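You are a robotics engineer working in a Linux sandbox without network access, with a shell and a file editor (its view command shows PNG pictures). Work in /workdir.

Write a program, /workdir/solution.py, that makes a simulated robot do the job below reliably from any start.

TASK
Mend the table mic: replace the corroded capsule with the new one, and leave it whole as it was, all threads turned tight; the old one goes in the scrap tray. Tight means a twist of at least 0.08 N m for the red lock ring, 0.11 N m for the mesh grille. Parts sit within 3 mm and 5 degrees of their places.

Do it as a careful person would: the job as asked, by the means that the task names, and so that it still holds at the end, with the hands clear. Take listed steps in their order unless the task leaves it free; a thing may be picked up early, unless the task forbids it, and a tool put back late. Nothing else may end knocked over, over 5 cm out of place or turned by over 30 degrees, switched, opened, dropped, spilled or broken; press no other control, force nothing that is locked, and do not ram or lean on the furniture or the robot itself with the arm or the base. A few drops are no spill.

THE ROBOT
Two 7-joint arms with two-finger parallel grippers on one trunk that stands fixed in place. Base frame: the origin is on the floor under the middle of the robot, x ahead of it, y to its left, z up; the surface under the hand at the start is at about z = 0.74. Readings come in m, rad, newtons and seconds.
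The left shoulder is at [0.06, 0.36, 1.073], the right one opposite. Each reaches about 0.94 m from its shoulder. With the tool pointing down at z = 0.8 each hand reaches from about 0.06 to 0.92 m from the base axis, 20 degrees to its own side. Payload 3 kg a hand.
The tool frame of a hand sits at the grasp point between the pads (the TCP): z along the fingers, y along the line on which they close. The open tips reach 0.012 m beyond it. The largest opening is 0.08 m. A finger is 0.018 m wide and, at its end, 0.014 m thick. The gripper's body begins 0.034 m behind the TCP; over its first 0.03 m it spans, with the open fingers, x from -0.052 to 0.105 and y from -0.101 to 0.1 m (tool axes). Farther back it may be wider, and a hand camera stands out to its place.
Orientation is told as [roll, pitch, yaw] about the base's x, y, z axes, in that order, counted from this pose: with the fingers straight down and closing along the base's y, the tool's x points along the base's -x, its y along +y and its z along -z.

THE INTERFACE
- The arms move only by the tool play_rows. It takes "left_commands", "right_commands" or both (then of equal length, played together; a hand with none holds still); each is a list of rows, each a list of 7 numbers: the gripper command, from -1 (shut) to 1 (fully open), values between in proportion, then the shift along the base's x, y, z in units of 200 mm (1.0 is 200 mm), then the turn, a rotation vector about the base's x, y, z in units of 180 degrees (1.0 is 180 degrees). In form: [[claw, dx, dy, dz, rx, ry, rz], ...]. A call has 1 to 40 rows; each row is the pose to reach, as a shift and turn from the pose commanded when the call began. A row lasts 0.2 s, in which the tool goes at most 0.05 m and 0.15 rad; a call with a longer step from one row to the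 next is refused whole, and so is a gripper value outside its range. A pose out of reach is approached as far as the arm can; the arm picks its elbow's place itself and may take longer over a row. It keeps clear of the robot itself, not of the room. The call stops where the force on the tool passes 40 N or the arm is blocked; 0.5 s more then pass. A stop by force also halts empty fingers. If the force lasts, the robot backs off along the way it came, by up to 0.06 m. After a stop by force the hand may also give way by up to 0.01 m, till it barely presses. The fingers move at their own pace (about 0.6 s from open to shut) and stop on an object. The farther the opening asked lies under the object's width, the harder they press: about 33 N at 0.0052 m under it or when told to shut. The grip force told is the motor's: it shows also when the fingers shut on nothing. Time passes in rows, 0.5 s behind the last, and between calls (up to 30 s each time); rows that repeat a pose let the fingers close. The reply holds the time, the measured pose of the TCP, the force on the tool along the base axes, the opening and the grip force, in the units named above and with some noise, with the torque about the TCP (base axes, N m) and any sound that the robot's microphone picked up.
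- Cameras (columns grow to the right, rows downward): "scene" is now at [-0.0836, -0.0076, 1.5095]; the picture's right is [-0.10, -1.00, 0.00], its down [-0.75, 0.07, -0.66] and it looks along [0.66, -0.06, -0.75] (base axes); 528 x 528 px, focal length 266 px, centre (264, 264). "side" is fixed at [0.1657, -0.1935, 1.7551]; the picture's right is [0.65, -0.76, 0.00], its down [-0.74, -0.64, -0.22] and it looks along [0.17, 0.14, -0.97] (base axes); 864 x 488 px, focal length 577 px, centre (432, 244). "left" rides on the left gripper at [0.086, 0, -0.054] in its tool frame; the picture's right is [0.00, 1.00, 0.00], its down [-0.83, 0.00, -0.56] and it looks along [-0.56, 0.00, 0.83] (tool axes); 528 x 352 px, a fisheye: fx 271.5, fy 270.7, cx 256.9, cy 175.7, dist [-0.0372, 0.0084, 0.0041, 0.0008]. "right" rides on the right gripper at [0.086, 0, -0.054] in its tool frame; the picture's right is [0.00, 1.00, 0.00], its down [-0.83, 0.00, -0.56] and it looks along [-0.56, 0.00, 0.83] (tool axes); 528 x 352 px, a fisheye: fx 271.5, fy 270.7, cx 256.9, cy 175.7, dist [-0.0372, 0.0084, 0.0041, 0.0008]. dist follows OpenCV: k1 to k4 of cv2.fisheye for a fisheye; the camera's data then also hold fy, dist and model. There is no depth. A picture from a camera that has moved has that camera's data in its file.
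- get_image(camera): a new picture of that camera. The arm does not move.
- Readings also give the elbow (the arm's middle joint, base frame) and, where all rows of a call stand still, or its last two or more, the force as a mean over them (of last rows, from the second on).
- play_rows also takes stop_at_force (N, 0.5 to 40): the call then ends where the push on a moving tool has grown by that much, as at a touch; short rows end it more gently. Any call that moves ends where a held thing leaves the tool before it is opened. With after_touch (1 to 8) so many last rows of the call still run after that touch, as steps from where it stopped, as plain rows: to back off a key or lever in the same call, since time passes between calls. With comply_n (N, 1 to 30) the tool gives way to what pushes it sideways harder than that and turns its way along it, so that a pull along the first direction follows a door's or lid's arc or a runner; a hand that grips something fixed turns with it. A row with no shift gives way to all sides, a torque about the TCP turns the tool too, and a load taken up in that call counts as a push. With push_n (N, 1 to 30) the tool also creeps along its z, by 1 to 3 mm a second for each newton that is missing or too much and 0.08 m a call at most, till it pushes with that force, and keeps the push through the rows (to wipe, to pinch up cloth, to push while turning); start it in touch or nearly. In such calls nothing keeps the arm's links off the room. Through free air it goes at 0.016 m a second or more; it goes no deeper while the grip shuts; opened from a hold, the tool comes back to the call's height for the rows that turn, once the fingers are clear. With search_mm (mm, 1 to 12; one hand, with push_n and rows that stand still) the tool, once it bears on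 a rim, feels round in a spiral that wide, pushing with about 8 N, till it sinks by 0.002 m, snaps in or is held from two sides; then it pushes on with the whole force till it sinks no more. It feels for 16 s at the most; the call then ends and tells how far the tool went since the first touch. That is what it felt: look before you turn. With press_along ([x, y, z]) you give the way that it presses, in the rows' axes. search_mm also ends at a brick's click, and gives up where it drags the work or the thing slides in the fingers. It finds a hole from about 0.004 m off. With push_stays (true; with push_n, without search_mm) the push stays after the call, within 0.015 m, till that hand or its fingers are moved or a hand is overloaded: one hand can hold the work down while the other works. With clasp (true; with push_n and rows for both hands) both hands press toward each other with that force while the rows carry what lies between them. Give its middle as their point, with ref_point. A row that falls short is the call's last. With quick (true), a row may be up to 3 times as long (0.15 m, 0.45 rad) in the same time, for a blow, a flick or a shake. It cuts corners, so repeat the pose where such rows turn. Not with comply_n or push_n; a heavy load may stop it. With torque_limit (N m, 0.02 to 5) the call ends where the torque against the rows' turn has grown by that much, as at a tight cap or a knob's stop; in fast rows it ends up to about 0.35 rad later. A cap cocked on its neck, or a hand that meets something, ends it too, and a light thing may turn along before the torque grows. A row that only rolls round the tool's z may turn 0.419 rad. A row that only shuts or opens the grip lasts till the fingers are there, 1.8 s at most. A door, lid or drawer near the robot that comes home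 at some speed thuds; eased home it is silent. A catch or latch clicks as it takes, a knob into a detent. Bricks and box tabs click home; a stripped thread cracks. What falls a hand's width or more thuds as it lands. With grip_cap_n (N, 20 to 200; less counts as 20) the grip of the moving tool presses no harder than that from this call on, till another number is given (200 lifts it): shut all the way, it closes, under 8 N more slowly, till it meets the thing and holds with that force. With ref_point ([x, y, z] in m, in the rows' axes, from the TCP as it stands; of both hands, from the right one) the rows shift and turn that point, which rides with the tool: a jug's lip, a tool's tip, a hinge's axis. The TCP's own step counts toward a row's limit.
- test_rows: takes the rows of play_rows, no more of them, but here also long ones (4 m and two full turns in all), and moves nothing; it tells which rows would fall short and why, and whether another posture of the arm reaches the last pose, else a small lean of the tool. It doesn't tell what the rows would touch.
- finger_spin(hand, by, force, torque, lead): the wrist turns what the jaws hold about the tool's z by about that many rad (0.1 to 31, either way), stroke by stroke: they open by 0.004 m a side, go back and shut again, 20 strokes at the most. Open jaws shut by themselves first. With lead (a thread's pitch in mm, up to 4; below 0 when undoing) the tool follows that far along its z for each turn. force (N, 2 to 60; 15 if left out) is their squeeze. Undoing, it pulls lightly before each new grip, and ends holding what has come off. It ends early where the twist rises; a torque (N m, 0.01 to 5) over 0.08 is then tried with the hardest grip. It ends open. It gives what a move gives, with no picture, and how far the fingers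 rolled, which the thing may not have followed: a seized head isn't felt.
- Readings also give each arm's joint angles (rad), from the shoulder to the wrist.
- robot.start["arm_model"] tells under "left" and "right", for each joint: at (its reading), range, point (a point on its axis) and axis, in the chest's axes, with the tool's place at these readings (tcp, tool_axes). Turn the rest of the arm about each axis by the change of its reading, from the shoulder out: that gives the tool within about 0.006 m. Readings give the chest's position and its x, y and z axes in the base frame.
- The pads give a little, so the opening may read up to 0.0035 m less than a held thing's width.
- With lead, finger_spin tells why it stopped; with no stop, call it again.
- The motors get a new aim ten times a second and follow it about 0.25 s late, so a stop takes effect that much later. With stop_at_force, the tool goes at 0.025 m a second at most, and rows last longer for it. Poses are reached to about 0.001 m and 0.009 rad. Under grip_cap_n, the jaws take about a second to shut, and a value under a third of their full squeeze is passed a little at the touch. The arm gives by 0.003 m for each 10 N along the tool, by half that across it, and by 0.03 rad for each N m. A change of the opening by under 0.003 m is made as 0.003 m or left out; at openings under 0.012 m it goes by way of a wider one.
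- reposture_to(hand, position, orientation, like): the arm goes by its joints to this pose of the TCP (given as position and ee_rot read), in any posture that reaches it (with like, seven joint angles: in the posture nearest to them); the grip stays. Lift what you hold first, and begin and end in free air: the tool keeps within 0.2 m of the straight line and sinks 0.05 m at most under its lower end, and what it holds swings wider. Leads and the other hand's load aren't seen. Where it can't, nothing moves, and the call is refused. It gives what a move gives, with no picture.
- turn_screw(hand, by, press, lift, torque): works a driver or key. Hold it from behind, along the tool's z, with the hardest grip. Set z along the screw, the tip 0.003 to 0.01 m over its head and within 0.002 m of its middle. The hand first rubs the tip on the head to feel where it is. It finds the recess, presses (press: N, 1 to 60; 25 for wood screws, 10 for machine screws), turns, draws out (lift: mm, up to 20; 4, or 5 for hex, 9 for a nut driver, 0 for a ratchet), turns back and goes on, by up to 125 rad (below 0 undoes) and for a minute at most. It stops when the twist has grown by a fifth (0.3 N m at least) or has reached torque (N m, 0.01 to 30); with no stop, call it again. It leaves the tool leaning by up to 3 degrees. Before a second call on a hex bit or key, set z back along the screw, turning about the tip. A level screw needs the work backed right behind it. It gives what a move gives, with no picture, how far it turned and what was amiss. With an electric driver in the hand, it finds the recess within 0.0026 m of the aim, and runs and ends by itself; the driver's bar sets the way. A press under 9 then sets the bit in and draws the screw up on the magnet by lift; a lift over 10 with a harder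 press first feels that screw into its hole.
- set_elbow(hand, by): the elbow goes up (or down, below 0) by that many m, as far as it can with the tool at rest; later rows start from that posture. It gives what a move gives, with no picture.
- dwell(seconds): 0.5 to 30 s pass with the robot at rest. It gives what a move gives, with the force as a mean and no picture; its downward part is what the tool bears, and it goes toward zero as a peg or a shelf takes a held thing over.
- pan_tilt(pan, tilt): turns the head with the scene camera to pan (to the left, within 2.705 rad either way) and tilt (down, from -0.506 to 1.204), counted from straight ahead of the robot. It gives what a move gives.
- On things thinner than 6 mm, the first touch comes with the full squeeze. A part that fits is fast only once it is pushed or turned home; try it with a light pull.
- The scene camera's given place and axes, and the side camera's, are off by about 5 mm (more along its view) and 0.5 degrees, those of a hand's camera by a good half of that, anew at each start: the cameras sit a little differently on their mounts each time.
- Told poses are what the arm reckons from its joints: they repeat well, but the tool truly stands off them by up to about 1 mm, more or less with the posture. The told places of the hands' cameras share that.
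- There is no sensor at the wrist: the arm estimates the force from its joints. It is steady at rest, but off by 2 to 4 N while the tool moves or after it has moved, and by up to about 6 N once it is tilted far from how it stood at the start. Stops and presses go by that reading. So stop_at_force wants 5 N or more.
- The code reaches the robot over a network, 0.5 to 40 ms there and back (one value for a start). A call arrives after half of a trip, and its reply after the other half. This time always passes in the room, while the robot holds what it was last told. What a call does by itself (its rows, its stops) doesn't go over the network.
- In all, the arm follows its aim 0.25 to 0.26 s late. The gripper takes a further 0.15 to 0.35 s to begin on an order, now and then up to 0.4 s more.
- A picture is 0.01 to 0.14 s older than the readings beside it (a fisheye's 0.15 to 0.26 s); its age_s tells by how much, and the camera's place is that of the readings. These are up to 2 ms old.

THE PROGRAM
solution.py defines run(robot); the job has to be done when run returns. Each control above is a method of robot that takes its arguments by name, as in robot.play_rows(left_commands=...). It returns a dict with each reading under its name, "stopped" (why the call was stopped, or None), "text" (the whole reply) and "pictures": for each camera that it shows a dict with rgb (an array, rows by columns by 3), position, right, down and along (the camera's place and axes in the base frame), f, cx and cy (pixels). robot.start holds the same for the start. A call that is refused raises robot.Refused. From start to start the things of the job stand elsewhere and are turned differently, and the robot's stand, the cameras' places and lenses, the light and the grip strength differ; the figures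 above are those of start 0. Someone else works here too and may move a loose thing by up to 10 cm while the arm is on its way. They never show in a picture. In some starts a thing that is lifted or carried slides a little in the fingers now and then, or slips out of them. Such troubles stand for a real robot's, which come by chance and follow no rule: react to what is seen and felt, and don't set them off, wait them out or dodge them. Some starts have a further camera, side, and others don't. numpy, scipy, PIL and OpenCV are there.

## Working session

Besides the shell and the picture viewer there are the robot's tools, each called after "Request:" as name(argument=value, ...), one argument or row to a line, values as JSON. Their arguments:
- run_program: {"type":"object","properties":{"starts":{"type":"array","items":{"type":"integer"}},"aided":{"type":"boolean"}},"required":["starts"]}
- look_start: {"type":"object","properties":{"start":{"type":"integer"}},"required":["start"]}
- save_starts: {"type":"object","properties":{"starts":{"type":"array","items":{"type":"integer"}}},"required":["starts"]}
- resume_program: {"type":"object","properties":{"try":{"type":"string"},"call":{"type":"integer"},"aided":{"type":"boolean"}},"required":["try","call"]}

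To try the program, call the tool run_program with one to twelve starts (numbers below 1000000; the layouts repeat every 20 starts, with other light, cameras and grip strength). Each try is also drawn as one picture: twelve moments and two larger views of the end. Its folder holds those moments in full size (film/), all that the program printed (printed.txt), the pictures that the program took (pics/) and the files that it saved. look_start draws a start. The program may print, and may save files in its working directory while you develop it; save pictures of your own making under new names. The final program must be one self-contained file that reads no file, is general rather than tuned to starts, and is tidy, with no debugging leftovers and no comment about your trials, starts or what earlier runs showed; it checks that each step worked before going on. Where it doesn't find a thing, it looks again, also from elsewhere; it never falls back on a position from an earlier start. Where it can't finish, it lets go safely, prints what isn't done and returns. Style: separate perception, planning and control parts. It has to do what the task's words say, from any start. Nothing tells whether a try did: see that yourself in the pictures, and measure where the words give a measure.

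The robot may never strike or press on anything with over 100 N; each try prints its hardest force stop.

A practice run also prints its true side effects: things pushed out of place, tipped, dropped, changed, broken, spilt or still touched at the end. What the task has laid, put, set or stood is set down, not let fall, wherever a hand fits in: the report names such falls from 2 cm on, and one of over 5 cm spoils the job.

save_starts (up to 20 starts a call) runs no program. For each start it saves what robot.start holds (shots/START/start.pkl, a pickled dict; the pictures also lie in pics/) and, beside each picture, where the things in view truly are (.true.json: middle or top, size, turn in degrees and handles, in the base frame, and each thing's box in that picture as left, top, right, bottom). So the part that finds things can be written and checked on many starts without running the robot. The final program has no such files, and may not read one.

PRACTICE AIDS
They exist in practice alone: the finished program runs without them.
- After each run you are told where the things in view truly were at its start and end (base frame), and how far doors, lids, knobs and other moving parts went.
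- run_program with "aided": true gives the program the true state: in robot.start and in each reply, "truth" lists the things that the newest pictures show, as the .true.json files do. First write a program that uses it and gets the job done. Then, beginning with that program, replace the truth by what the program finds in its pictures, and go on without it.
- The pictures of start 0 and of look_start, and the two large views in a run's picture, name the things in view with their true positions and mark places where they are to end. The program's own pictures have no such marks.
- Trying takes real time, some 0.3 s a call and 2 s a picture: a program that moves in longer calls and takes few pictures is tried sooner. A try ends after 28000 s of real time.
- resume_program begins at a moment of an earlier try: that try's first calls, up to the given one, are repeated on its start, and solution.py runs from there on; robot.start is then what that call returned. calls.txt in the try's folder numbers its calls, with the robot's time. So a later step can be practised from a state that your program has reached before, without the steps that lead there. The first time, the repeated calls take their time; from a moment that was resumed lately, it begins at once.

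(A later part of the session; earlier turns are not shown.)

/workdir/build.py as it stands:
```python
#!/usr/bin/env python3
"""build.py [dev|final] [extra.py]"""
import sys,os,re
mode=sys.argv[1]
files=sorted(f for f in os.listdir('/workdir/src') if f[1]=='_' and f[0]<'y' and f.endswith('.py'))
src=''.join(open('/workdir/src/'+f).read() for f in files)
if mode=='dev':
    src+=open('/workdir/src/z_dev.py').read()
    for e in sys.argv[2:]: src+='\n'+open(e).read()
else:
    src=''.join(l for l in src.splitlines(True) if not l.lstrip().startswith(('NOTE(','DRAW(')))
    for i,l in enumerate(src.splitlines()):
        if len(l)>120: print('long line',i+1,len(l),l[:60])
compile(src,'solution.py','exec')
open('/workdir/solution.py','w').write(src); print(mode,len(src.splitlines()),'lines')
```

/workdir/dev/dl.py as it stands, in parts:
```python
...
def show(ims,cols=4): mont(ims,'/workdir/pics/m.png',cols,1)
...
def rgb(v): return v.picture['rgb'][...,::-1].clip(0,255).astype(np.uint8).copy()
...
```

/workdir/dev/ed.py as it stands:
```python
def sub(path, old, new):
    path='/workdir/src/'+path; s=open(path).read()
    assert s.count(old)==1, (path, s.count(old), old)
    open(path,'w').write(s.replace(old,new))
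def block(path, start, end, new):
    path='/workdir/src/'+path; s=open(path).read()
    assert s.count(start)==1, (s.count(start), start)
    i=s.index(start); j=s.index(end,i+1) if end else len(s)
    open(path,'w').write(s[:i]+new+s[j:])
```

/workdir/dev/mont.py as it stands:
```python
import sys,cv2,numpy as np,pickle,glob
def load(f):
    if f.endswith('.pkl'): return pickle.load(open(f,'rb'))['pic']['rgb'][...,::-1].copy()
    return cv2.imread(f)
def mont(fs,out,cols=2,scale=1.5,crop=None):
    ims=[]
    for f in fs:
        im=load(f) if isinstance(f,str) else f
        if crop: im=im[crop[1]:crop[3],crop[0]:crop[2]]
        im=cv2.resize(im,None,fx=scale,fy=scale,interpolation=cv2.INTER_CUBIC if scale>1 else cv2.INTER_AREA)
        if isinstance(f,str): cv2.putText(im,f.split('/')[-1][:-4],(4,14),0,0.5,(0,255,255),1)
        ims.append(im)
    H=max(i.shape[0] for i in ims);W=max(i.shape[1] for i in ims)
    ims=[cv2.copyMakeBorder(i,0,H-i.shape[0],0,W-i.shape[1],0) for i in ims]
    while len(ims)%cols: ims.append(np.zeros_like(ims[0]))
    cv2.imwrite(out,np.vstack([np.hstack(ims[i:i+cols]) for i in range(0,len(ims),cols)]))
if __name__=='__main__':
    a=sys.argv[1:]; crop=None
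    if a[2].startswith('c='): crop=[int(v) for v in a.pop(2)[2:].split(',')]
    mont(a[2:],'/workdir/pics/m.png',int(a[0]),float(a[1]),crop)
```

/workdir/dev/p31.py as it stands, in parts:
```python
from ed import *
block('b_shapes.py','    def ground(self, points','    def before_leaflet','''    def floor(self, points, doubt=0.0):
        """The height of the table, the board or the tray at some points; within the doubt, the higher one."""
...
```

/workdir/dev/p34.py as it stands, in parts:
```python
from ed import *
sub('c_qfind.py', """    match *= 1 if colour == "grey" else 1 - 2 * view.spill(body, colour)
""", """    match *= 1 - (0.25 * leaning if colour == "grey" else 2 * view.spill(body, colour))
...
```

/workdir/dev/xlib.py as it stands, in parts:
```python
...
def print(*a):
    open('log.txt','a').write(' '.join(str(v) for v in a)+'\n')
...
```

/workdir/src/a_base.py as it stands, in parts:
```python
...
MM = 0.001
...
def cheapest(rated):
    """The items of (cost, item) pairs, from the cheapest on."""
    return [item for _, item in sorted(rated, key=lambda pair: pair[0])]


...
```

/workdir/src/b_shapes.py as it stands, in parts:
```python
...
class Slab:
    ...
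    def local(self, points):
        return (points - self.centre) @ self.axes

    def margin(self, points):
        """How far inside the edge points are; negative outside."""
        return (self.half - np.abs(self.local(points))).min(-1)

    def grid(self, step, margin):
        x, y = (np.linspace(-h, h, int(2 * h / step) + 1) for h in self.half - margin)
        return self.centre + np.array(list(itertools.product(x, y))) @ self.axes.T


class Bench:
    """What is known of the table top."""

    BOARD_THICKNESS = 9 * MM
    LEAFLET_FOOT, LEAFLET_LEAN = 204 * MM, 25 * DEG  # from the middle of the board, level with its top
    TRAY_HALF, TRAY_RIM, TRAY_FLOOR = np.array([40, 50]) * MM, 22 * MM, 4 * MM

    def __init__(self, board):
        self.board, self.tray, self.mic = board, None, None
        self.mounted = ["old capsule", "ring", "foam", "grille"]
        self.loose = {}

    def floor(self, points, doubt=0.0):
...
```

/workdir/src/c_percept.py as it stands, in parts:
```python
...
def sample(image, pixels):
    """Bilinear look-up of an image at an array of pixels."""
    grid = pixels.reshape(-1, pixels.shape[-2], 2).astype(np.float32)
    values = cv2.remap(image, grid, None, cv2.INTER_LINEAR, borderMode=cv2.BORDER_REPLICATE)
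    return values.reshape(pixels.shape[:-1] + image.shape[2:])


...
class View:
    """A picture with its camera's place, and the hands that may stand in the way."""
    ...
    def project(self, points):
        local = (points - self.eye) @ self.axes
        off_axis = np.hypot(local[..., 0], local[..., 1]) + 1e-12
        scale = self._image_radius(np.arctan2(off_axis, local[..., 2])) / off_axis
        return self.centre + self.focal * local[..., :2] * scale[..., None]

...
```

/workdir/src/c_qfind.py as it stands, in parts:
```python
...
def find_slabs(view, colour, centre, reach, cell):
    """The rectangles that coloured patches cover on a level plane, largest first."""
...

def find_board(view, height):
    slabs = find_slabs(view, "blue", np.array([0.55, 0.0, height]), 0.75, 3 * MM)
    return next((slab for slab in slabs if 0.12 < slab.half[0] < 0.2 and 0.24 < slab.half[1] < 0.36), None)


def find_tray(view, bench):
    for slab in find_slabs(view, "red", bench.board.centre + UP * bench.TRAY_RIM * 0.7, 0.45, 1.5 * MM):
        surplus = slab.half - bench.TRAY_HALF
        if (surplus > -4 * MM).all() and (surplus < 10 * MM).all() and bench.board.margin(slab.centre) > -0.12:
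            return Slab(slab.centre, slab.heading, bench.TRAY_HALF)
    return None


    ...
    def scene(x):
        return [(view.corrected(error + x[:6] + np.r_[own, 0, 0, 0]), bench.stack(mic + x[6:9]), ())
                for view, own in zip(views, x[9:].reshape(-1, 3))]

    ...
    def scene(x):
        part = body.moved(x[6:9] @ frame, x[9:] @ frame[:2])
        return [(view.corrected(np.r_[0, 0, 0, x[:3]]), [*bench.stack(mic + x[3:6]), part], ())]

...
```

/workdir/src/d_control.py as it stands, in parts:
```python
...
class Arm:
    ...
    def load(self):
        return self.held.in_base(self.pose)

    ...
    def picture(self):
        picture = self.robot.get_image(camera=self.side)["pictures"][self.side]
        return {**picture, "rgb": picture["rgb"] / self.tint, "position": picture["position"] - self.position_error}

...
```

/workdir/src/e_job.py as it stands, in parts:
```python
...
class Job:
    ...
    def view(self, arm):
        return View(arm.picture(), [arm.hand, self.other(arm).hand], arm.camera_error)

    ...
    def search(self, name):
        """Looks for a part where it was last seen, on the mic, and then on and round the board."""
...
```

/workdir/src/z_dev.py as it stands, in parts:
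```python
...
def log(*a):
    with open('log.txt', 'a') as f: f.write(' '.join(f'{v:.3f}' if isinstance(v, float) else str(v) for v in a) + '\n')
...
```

```bash
cd /workdir; ls runs/050_start4017/pics | head -5; ls runs/050_start4017/x00*; grep -n "=====" runs/050_start4020/log.txt | tr '\n' ' '; cat > dev/t21.py <<'EOF'
from dl import *
ims=[]
fs=sorted(glob.glob('/workdir/runs/050_start4017/x0*scene.pkl'))
for f in fs[:2]:
    d=pickle.load(open(f,'rb')); v=View(d['pic'])
    ims+=[rgb(v),cv2.cvtColor((255*v.photo.colours['blue']).astype(np.uint8),cv2.COLOR_GRAY2BGR)]
    print([(s.centre,s.half) for s in find_slabs(v,'blue',np.array([0.55,0,0.749]),0.75,3*MM)])
show(ims,2)
EOF
cd dev; python3 t21.py
```

```text
000_left.json
000_left.png
000_right.json
000_right.png
000_scene.json
runs/050_start4017/x001_scene.pkl
runs/050_start4017/x002_scene.pkl
runs/050_start4017/x003_scene.pkl
runs/050_start4017/x004_scene.pkl
runs/050_start4017/x005_scene.pkl
runs/050_start4017/x006_scene.pkl
runs/050_start4017/x007_scene.pkl
runs/050_start4017/x008_scene.pkl
runs/050_start4017/x009_scene.pkl
1:===== find_bench [] 2:===== calibrate ['right'] 31:===== calibrate ['left'] 54:===== search ['new capsule'] 64:===== take_off ['grille'] 110:===== take_off ['foam'] 146:===== take_off ['ring'] 193:===== take_off ['old capsule'] 231:===== put_on ['new capsule'] 261:===== put_on ['new capsule'] 305:===== press_capsule [] 322:===== put_on ['ring'] 378:===== tighten ['ring'] 434:===== put_on ['foam'] 497:===== put_on ['grille'] 537:===== tighten ['grille'] 875:===== check [] [(array([ 0.44, -0.05,  0.75]), array([0.18, 0.38])), (array([0.72, 0.65, 0.75]), array([0.08, 0.14]))]
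[(array([ 0.46, -0.05,  0.75]), array([0.22, 0.37])), (array([0.72, 0.65, 0.75]), array([0.08, 0.14])), (array([ 0.83, -0.39,  0.75]), array([0.02, 0.05]))]
```

View /workdir/pics/m.png

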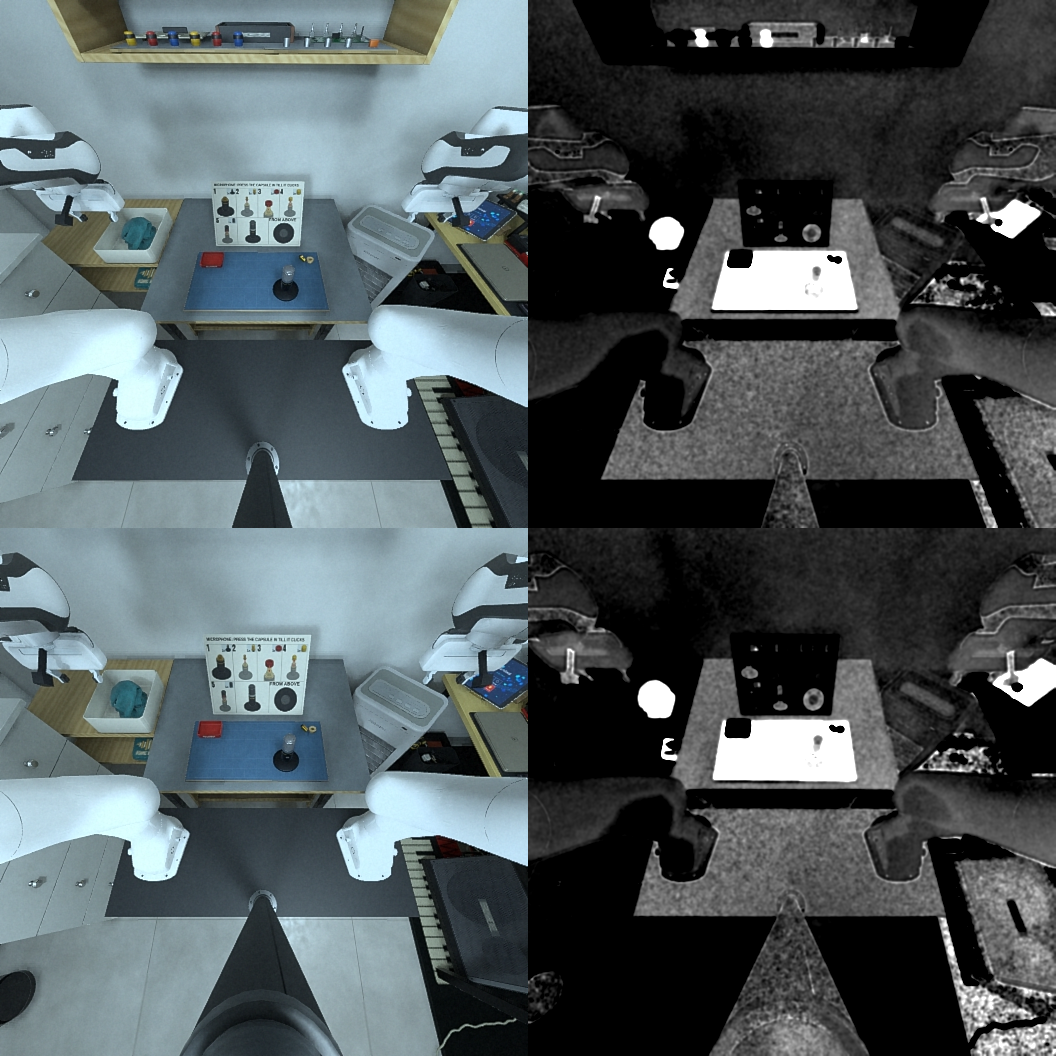

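```bash
cd /workdir; sed -n 537,875p runs/050_start4020/log.txt | grep -E "^twist" | awk '{printf "%s:%s ", $2, $3}'; echo; sed -n 537,875p runs/050_start4020/log.txt | grep -E "T (table|mesh)" | cut -c1-90 | head; sed -n 537,875p runs/050_start4020/log.txt | grep -E "^#" | sed -n 14,60p | cut -c1-135
```

```text
0.313:0.110 0.396:-0.030 0.465:-0.010 0.479:-0.020 0.507:-0.030 0.576:-0.010 0.660:-0.010 0.674:-0.030 0.771:0.020 0.785:-0.020 0.882:-0.020 0.979:0.020 1.007:-0.010 1.090:-0.020 1.160:-0.030 1.215:-0.010 1.229:-0.010 1.368:-0.030 1.382:-0.020 1.438:0.020 1.479:-0.020 1.493:-0.020 1.618:0.040 1.785:0.000 1.896:0.000 1.951:0.060 2.104:-0.020 2.160:0.020 2.243:-0.010 2.299:0.020 2.340:-0.010 2.368:-0.010 2.743:0.080 2.799:-0.030 2.813:0.020 2.840:-0.020 2.979:0.100 2.993:0.150 3.007:0.160 3.021:0.410 
#398 683.9 l 1 [0.3171, -0.1408, 0.8849] [-76.3, -0.2, 0.0] F [-1.21, 1.77, 0.38] Tz 0.07 w 0.0575 g 0.0   
#399 685.5 l 1 [0.3171, -0.1408, 0.8849] [-76.2, -0.2, 0.0] F [-1.41, 0.99, -0.67] Tz 0.09 w 0.0435 g 34.4   
#400 686.4 l 2 [0.3169, -0.1409, 0.8848] [-81.3, -0.2, 0.0] F [-1.0, -0.1, -0.5] Tz -0.05 w 0.0435 g 34.0   
#401 687.3 l 2 [0.3169, -0.1409, 0.8848] [-86.2, -0.2, 0.0] F [-2.0, 0.6, 0.6] Tz -0.12 w 0.0435 g 33.7   
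#402 688.3 l 2 [0.3167, -0.1409, 0.8848] [-91.2, -0.2, 0.0] F [-1.1, -0.1, 0.2] Tz -0.07 w 0.0435 g 34.1   
#403 689.2 l 2 [0.3166, -0.1409, 0.8848] [-96.2, -0.2, 0.0] F [-1.4, 0.3, 1.1] Tz -0.25 w 0.0435 g 34.0   
#404 690.1 l 2 [0.3164, -0.1408, 0.8848] [-101.2, -0.2, 0.0] F [0.0, 1.1, -0.6] Tz 0.0 w 0.0435 g 34.5   
#405 691.0 l 2 [0.3162, -0.1407, 0.8848] [-106.3, -0.2, 0.0] F [-2.2, 0.4, -0.1] Tz 0.04 w 0.0435 g 34.2   
#406 691.9 l 1 [0.3163, -0.1407, 0.8848] [-106.3, -0.2, 0.0] F [-1.71, 0.29, -0.23] Tz 0.07 w 0.0575 g 0.0   
#407 693.5 l 1 [0.3162, -0.1407, 0.8848] [-106.3, -0.2, 0.1] F [-1.41, 0.15, -0.18] Tz 0.06 w 0.0435 g 34.3   
#408 694.5 l 2 [0.3161, -0.1406, 0.8848] [-111.3, -0.2, 0.1] F [-2.0, 1.3, -0.1] Tz -0.08 w 0.0435 g 33.6   
#409 695.4 l 2 [0.3159, -0.1406, 0.8848] [-116.2, -0.2, 0.1] F [-1.6, 0.9, -0.7] Tz -0.06 w 0.0435 g 34.4   
#410 696.3 l 2 [0.3158, -0.1405, 0.8848] [-121.4, -0.2, 0.1] F [-2.7, -0.5, 0.2] Tz -0.14 w 0.0435 g 34.1   
#411 697.2 l 2 [0.3157, -0.1404, 0.8848] [-126.1, -0.2, 0.1] F [-2.8, 0.6, -0.3] Tz -0.09 w 0.0435 g 34.5   
#412 698.1 l 2 [0.3154, -0.1404, 0.8845] [-131.5, -0.2, 0.1] F [0.2, 2.2, -0.7] Tz 0.15 w 0.0435 g 34.1   
#413 699.2 l 1 [0.3154, -0.1404, 0.8845] [-131.5, -0.2, 0.1] F [0.24, 1.66, -0.79] Tz 0.16 w 0.0575 g 0.1   
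#414 700.9 l 1 [0.3154, -0.1404, 0.8845] [-131.1, -0.2, 0.1] F [-0.47, 1.39, -0.59] Tz 0.17 w 0.0435 g 33.4   
#415 701.8 l 2 [0.3153, -0.1403, 0.8844] [-136.3, -0.2, 0.1] F [-1.8, 0.0, 0.1] Tz 0.11 w 0.0435 g 34.5   
#416 702.7 l 1 [0.3153, -0.1403, 0.8845] [-136.3, -0.2, 0.1] F [-1.49, -0.33, -0.02] Tz 0.13 w 0.0575 g 0.1   
#417 704.3 l 1 [0.3153, -0.1403, 0.8844] [-136.3, -0.2, 0.1] F [-1.45, -0.47, 0.0] Tz 0.13 w 0.0435 g 34.4   
#418 705.2 l 2 [0.3152, -0.1402, 0.8844] [-141.3, -0.2, 0.1] F [-1.6, -0.3, 0.0] Tz -0.07 w 0.0435 g 33.6   
#419 706.1 l 2 [0.3151, -0.1401, 0.8844] [-146.2, -0.2, 0.1] F [-2.2, 2.1, -0.6] Tz 0.09 w 0.0435 g 33.9   
#420 707.3 l 1 [0.3151, -0.1401, 0.8845] [-146.2, -0.2, 0.1] F [-1.4, 1.33, -0.75] Tz 0.12 w 0.0575 g 0.2   
#421 708.9 l 1 [0.3151, -0.14, 0.8844] [-146.2, -0.2, 0.1] F [-1.25, 1.27, -0.71] Tz 0.11 w 0.0435 g 34.2   
#422 709.8 l 2 [0.3151, -0.1399, 0.8844] [-151.3, -0.2, 0.1] F [-2.1, 0.4, -0.7] Tz -0.23 w 0.0435 g 34.1   
#423 710.7 l 2 [0.3151, -0.1396, 0.8847] [-156.2, -0.2, 0.1] F [-1.3, 0.3, -0.6] Tz -0.21 w 0.0435 g 34.1   
#424 711.6 l 2 [0.315, -0.1395, 0.8847] [-161.1, -0.2, 0.1] F [-1.6, 0.6, 0.2] Tz 0.01 w 0.0435 g 33.7   
#425 712.5 l 2 [0.315, -0.1393, 0.8847] [-166.1, -0.2, 0.1] F [-2.4, 1.1, 0.1] Tz -0.24 w 0.0435 g 33.5   
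#426 713.5 l 2 [0.3149, -0.1392, 0.8847] [-171.1, -0.2, 0.1] F [-1.6, -0.2, -0.6] Tz 0.05 w 0.0435 g 34.3   
#427 714.6 l 1 [0.315, -0.1391, 0.8847] [-171.1, -0.2, 0.1] F [-1.33, -0.45, -0.81] Tz 0.06 w 0.0575 g 0.1   
#428 716.2 l 1 [0.315, -0.1391, 0.8847] [-171.1, -0.2, 0.1] F [-1.31, -0.5, -0.82] Tz 0.07 w 0.0435 g 34.0   
#429 717.1 l 2 [0.3149, -0.139, 0.8846] [-176.3, -0.2, 0.0] F [-0.9, -0.2, -0.6] Tz -0.17 w 0.0435 g 33.8   
#430 718.0 l 2 [0.3149, -0.1388, 0.8846] [178.8, -0.2, 0.0] F [-0.9, 0.4, -0.2] Tz -0.11 w 0.0435 g 34.1   
#431 719.0 l 2 [0.3149, -0.1387, 0.8845] [173.9, -0.2, 0.0] F [-1.4, 0.7, 0.3] Tz -0.14 w 0.0435 g 33.7   
#432 719.9 l 2 [0.3149, -0.1385, 0.8845] [168.7, -0.2, 0.1] F [-1.4, 0.2, -0.5] Tz -0.19 w 0.0435 g 34.3   
#433 720.8 l 2 [0.315, -0.1386, 0.8845] [163.6, -0.2, 0.0] F [-1.2, 0.8, -1.1] Tz -0.1 w 0.0435 g 33.7   
#434 721.7 l 2 [0.3151, -0.1384, 0.8845] [158.6, -0.2, 0.0] F [-1.1, 0.9, 0.3] Tz -0.02 w 0.0435 g 34.5   
#435 722.8 l 1 [0.3151, -0.1384, 0.8845] [158.6, -0.2, 0.0] F [-1.25, 0.5, 0.28] Tz -0.01 w 0.0575 g 0.1   
#436 724.5 l 1 [0.3151, -0.1384, 0.8845] [158.6, -0.2, 0.0] F [-1.28, 0.44, 0.36] Tz -0.01 w 0.0435 g 33.9   
#437 725.4 l 2 [0.3152, -0.1383, 0.8845] [153.5, -0.2, 0.0] F [-0.9, -0.2, 0.6] Tz 0.02 w 0.0435 g 33.6   
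#438 726.5 l 1 [0.3152, -0.1383, 0.8845] [153.5, -0.2, 0.0] F [-0.85, -0.33, 0.38] Tz 0.05 w 0.0575 g 0.0   
#439 728.1 l 1 [0.3152, -0.1382, 0.8845] [153.5, -0.2, 0.0] F [-0.85, -0.36, 0.39] Tz 0.05 w 0.0435 g 34.2   
#440 729.0 l 2 [0.3152, -0.1381, 0.8845] [148.7, -0.2, 0.0] F [-2.0, -0.4, -1.0] Tz -0.02 w 0.0435 g 34.5   
#441 729.9 l 2 [0.3153, -0.1378, 0.8846] [143.8, -0.2, 0.0] F [-1.1, -1.1, 0.0] Tz -0.18 w 0.0435 g 33.6   
#442 730.9 l 2 [0.3154, -0.1377, 0.8846] [138.8, -0.2, 0.0] F [-0.2, -0.3, 1.1] Tz -0.23 w 0.0435 g 34.8   
#443 731.8 l 2 [0.3155, -0.1375, 0.8846] [133.7, -0.2, 0.0] F [-1.0, -0.1, -0.4] Tz -0.27 w 0.0435 g 34.5   
#444 732.7 l 2 [0.3157, -0.1374, 0.8846] [128.5, -0.2, 0.0] F [-0.2, 0.1, -0.8] Tz -0.12 w 0.0435 g 34.2   
```

```bash
cd /workdir/dev; cat > t22.py <<'EOF'
"""blueness of board and table in all scene pictures"""
from dl import *
def load(f):
    p=json.load(open(f[:-3]+'json')); p={k:(np.array(v) if isinstance(v,list) else v) for k,v in p.items()}; p['rgb']=cv2.imread(f)[...,::-1]; return p
F={}
for f in glob.glob('/workdir/runs/*/pics/000_scene.png')+glob.glob('/workdir/shots/*/pics/000_scene.png'):
    F.setdefault(int(re.search(r'(\d+)/pics',f)[1]),f)
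if __name__=='__main__':
    print(len(F)); R=[]
    for s,f in sorted(F.items()):
        p=load(f); v=View(p); b=find_board(v,0.749)
        if b is None: print(s,'none'); continue
        im=v.photo.image; warm=(im[...,0]-im[...,2])/(im[...,0]+im[...,2]+12)
        g=b.grid(0.02,0.02); o=b.grid(0.01,-0.05); o=o[(b.margin(o)<-0.02)&(b.local(o)[:,0]<0.1)]
        R.append((s,np.median(sample(warm,v.project(g)[None])),np.median(sample(warm,v.project(o)[None])),*b.half,b.heading))
    R=np.array(R); print(np.percentile(R[:,1:],[0,1,5,50,95,99,100],axis=0).round(3).tolist()); print('diff',np.percentile(R[:,1]-R[:,2],[0,50,100]))
EOF
python3 t22.py
```

```text
196
4017 none
[[-0.328, -0.093, 0.139, 0.274, -0.014], [-0.309, -0.076, 0.142, 0.277, -0.013], [-0.299, -0.067, 0.145, 0.28, -0.009], [-0.243, -0.01, 0.15, 0.285, 0.0], [-0.191, 0.046, 0.155, 0.291, 0.012], [-0.174, 0.065, 0.157, 0.293, 0.014], [-0.161, 0.074, 0.159, 0.294, 0.019]]
diff [-0.25 -0.23 -0.22]
```

```bash
cd /workdir/dev; cat > p37.py <<'EOF'
from ed import *
block('c_qfind.py', "def find_board(view, height):", "def find_tray(", '''def find_board(view, height):
    """The blue patch that best has the board's size, under any colour cast of the picture, or None."""
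    rated = []
    for warmth in (0, 0.1, -0.1):
        tinted = View({**view.picture, "rgb": view.picture["rgb"] * [1 + warmth, 1, 1 - warmth]}, error=view.error)
        for slab in find_slabs(tinted, "blue", np.array([0.55, 0.0, height]), 0.75, 3 * MM):
            rated.append((np.abs(slab.half / Bench.BOARD_HALF - 1).max(), slab))
    return next(iter(cheapest(pair for pair in rated if pair[0] < 0.2)), None)


''')
sub('b_shapes.py', "    BOARD_THICKNESS = 9 * MM\n", "    BOARD_HALF, BOARD_THICKNESS = np.array([150, 285]) * MM, 9 * MM\n")
EOF
python3 p37.py; cat > t23.py <<'EOF'
from t22 import *
import t22
def one(a):
    s,f=a; p=load(f); out=[]
    for w in (0,0.08,-0.08):
        b=find_board(View({**p,'rgb':p['rgb']*[1+w,1,1-w]}),0.749); out.append([*b.centre[:2],*b.half] if b else [np.nan]*4)
    return s,np.array(out)
def two(f):
    v,B=S(f[len('/workdir/runs/'):-4]); v=View(v.picture); b=find_board(v,0.749); m=T(v,'table mic')
    return np.r_[(b.centre-m)[:2]-[0.06,0.12],b.half,b.heading] if b and m is not None else np.full(5,np.nan)
if __name__=='__main__':
    from multiprocessing import Pool
    with Pool(2) as p: R=p.map(one,sorted(F.items())[::-2][:70]+[(4017,F[4017])])
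    A=np.array([r[1] for r in R]); print(np.isnan(A[...,0]).sum(0), np.nanmax(np.abs(A[:,1:,:2]-A[:,:1,:2])), np.nanmin(A[...,2:],(0,1)),np.nanmax(A[...,2:],(0,1)),A[-1,0])
    fs=[f for r in glob.glob('/workdir/runs/0[45][0-9]_start*') for f in glob.glob(r+'/x001_right.pkl')+glob.glob(r+'/x007_left.pkl')][::2]
    with Pool(2) as p: H=np.array(p.map(two,fs))
    print(len(H),np.isnan(H[:,0]).sum(),np.nanpercentile(H*1000,[0,5,50,95,100],axis=0).round())
EOF
timeout 550 python3 t23.py
```

```text
[0 0 0] 0.004500031471252441 [0.14 0.28] [0.16 0.29] [0.44 0.03 0.15 0.28]multiprocessing.pool.RemoteTraceback: 
"""
Traceback (most recent call last):
  File "/workdir/dev/t23.py", line 9, in two
    v,B=S(f[len('/workdir/runs/'):-4]); v=View(v.picture); b=find_board(v,0.749); m=T(v,'table mic')
                                                                                    ~^^^^^^^^^^^^^^^
  File "/workdir/dev/dl.py", line 15, in T
    for t in v.truth or []:
             ^^^^^^^
AttributeError: 'View' object has no attribute 'truth'
"""

The above exception was the direct cause of the following exception:

Traceback (most recent call last):
  File "/workdir/dev/t23.py", line 16, in <module>
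    with Pool(2) as p: H=np.array(p.map(two,fs))
                                  ~~~~~^^^^^^^^
AttributeError: 'View' object has no attribute 'truth'
```

```bash
cd /workdir/dev; sed -i 's/v=View(v.picture); b=find_board(v,0.749)/b=find_board(View(v.picture),0.749)/; s/sorted(F.items())\[::-2\]\[:70\]/sorted(F.items())[:2]/' t23.py; timeout 550 python3 t23.py
```

```text
[0 0 0] 0.004500031471252441 [0.15 0.28] [0.16 0.29] [0.44 0.03 0.15 0.28]
73 0 [[ -8. -11. 148. 282. -10.]
 [ -5.  -7. 148. 283.  -6.]
 [ -2.  -1. 150. 285.   0.]
 [  3.   3. 151. 287.   0.]
 [  5.   7. 152. 288.   7.]]
```

```bash
cd /workdir/dev; cat > t24.py <<'EOF'
import glob,re,numpy as np
from collections import defaultdict
D=defaultdict(list)
for f in sorted(glob.glob('/workdir/runs/0[3-5]*_start*/log.txt')):
    run=f.split('/')[3]
    if int(run[:3])<33: continue
    S=defaultdict(list)
    for l in open(f):
        t=l.replace('[',' ').replace(']',' ').split()
        if not t: continue
        try:
            if t[0]=='mic': S['mic like .2'].append(float(t[1])); S['mic share .45'].append(float(t[2]))
            elif t[0]=='calibration': S['cal share .55'].append(float(t[-2])); S['cal wobble -1.5'].append(-float(t[-1]))
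            elif t[0]=='mating': S['mate like .15'].append(float(t[1])); S['mate share .4'].append((float(t[2])+float(t[3]))/2)
            elif l.startswith('on mic'):
                k=2+('capsule' in l); S['onmic .08 '+' '.join(t[2:k+1])].append(float(t[k+1])*float(t[k+2]))
            elif l.startswith('in hand'): S['inhand .45'].append(float(t[2]))
        except ValueError: pass
    for k,v in S.items(): D[k].append((min(v) if k.startswith(('cal','mate')) else np.median(v),run[-9:].replace('start','').replace('tart','')))
for k,v in D.items():
    v.sort(); print(k,len(v),'med %.2f'%v[len(v)//2][0],[(round(float(a),2),b) for a,b in v[:4]])
EOF
python3 t24.py
```

```text
mic like .2 127 med 0.54 [(0.49, '3004'), (0.49, '_250'), (0.51, '4007'), (0.51, '1018')]
mic share .45 127 med 0.75 [(0.68, '3004'), (0.7, '3005'), (0.7, '_216'), (0.7, '4016')]
cal share .55 122 med 0.77 [(0.72, '3005'), (0.73, '2013'), (0.73, '4021'), (0.73, '_216')]
cal wobble -1.5 122 med -0.32 [(-0.94, '_215'), (-0.72, '_257'), (-0.68, '_262'), (-0.61, '4005')]
onmic .08 grille 127 med 0.39 [(0.29, '3009'), (0.32, '_248'), (0.33, '1018'), (0.33, '3005')]
onmic .08 foam 126 med 0.74 [(0.62, '3006'), (0.64, '_250'), (0.64, '2009'), (0.66, '_240')]
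inhand .45 122 med 0.79 [(0.07, '3017'), (0.36, '1011'), (0.4, '4022'), (0.48, '3014')]
onmic .08 ring 125 med 0.52 [(0.4, '3002'), (0.42, '2009'), (0.42, '3006'), (0.45, '2005')]
onmic .08 old capsule 120 med 0.33 [(0.24, '_216'), (0.25, '4023'), (0.25, '4011'), (0.26, '_248')]
mate like .15 116 med 0.45 [(0.37, '3004'), (0.37, '1022'), (0.38, '2003'), (0.38, '_244')]
mate share .4 116 med 0.68 [(0.62, '4008'), (0.62, '_247'), (0.62, '3004'), (0.62, '1020')]
onmic .08 new capsule 114 med 0.32 [(0.23, '_210'), (0.23, '4005'), (0.24, '_209'), (0.24, '_202')]
```

```bash
cd /workdir; for r in 050_start4022 041_start1011; do grep -nE "in hand|T yellow|!!!!" runs/$r/log.txt | cut -c1-90 | head -9; done; grep -h "in hand" runs/0[45]*/log.txt | awk '{print int($3*10)/10}' | sort -n | uniq -c | tr '\n' ' '
```

```text
95:      T yellow foam liner [0.321, -0.144, 0.874] yaw -83.0 tilt 0
126:      T yellow foam liner [0.32, -0.144, 0.885] yaw -76.0 tilt 0
132:      T yellow foam liner [0.327, 0.007, 0.764] yaw 63.0 tilt 180
133:in hand 0.115
134:!!!!! the foam slipped out of the fingers
280:!!!!! the new capsule had to be moved for a better grip
474:      T yellow foam liner [0.32, -0.144, 0.903] yaw -7.0 tilt 0
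475:in hand 0.684
491:      T yellow foam liner [0.321, -0.143, 0.906] yaw -7.0 tilt 5
89:      T yellow foam liner [0.469, 0.005, 0.874] yaw -88.0 tilt 0
120:      T yellow foam liner [0.47, 0.007, 0.887] yaw -91.0 tilt 1
126:      T yellow foam liner [0.527, 0.371, 0.917] yaw -92.0 tilt 1
127:in hand 0.787
137:      T yellow foam liner [0.527, 0.371, 0.764] yaw -92.0 tilt 0
244:!!!!! the new capsule had to be moved for a better grip
259:!!!!! the new capsule slipped out of the fingers
456:      T yellow foam liner [0.493, 0.168, 0.765] yaw 22.0 tilt 90
457:in hand 0.164
      4 0       4 0.1       1 0.2       4 0.5      15 0.6      60 0.7      57 0.8 
```

```bash
cd /workdir; python3 build.py final; wc -l solution.py; python3 -m py_compile solution.py && echo ok; grep -n "NOTE\|DRAW\|truth\|open(\|pickle\|imwrite" solution.py | head
```

```text
final 2164 lines
2164 solution.py
ok
```

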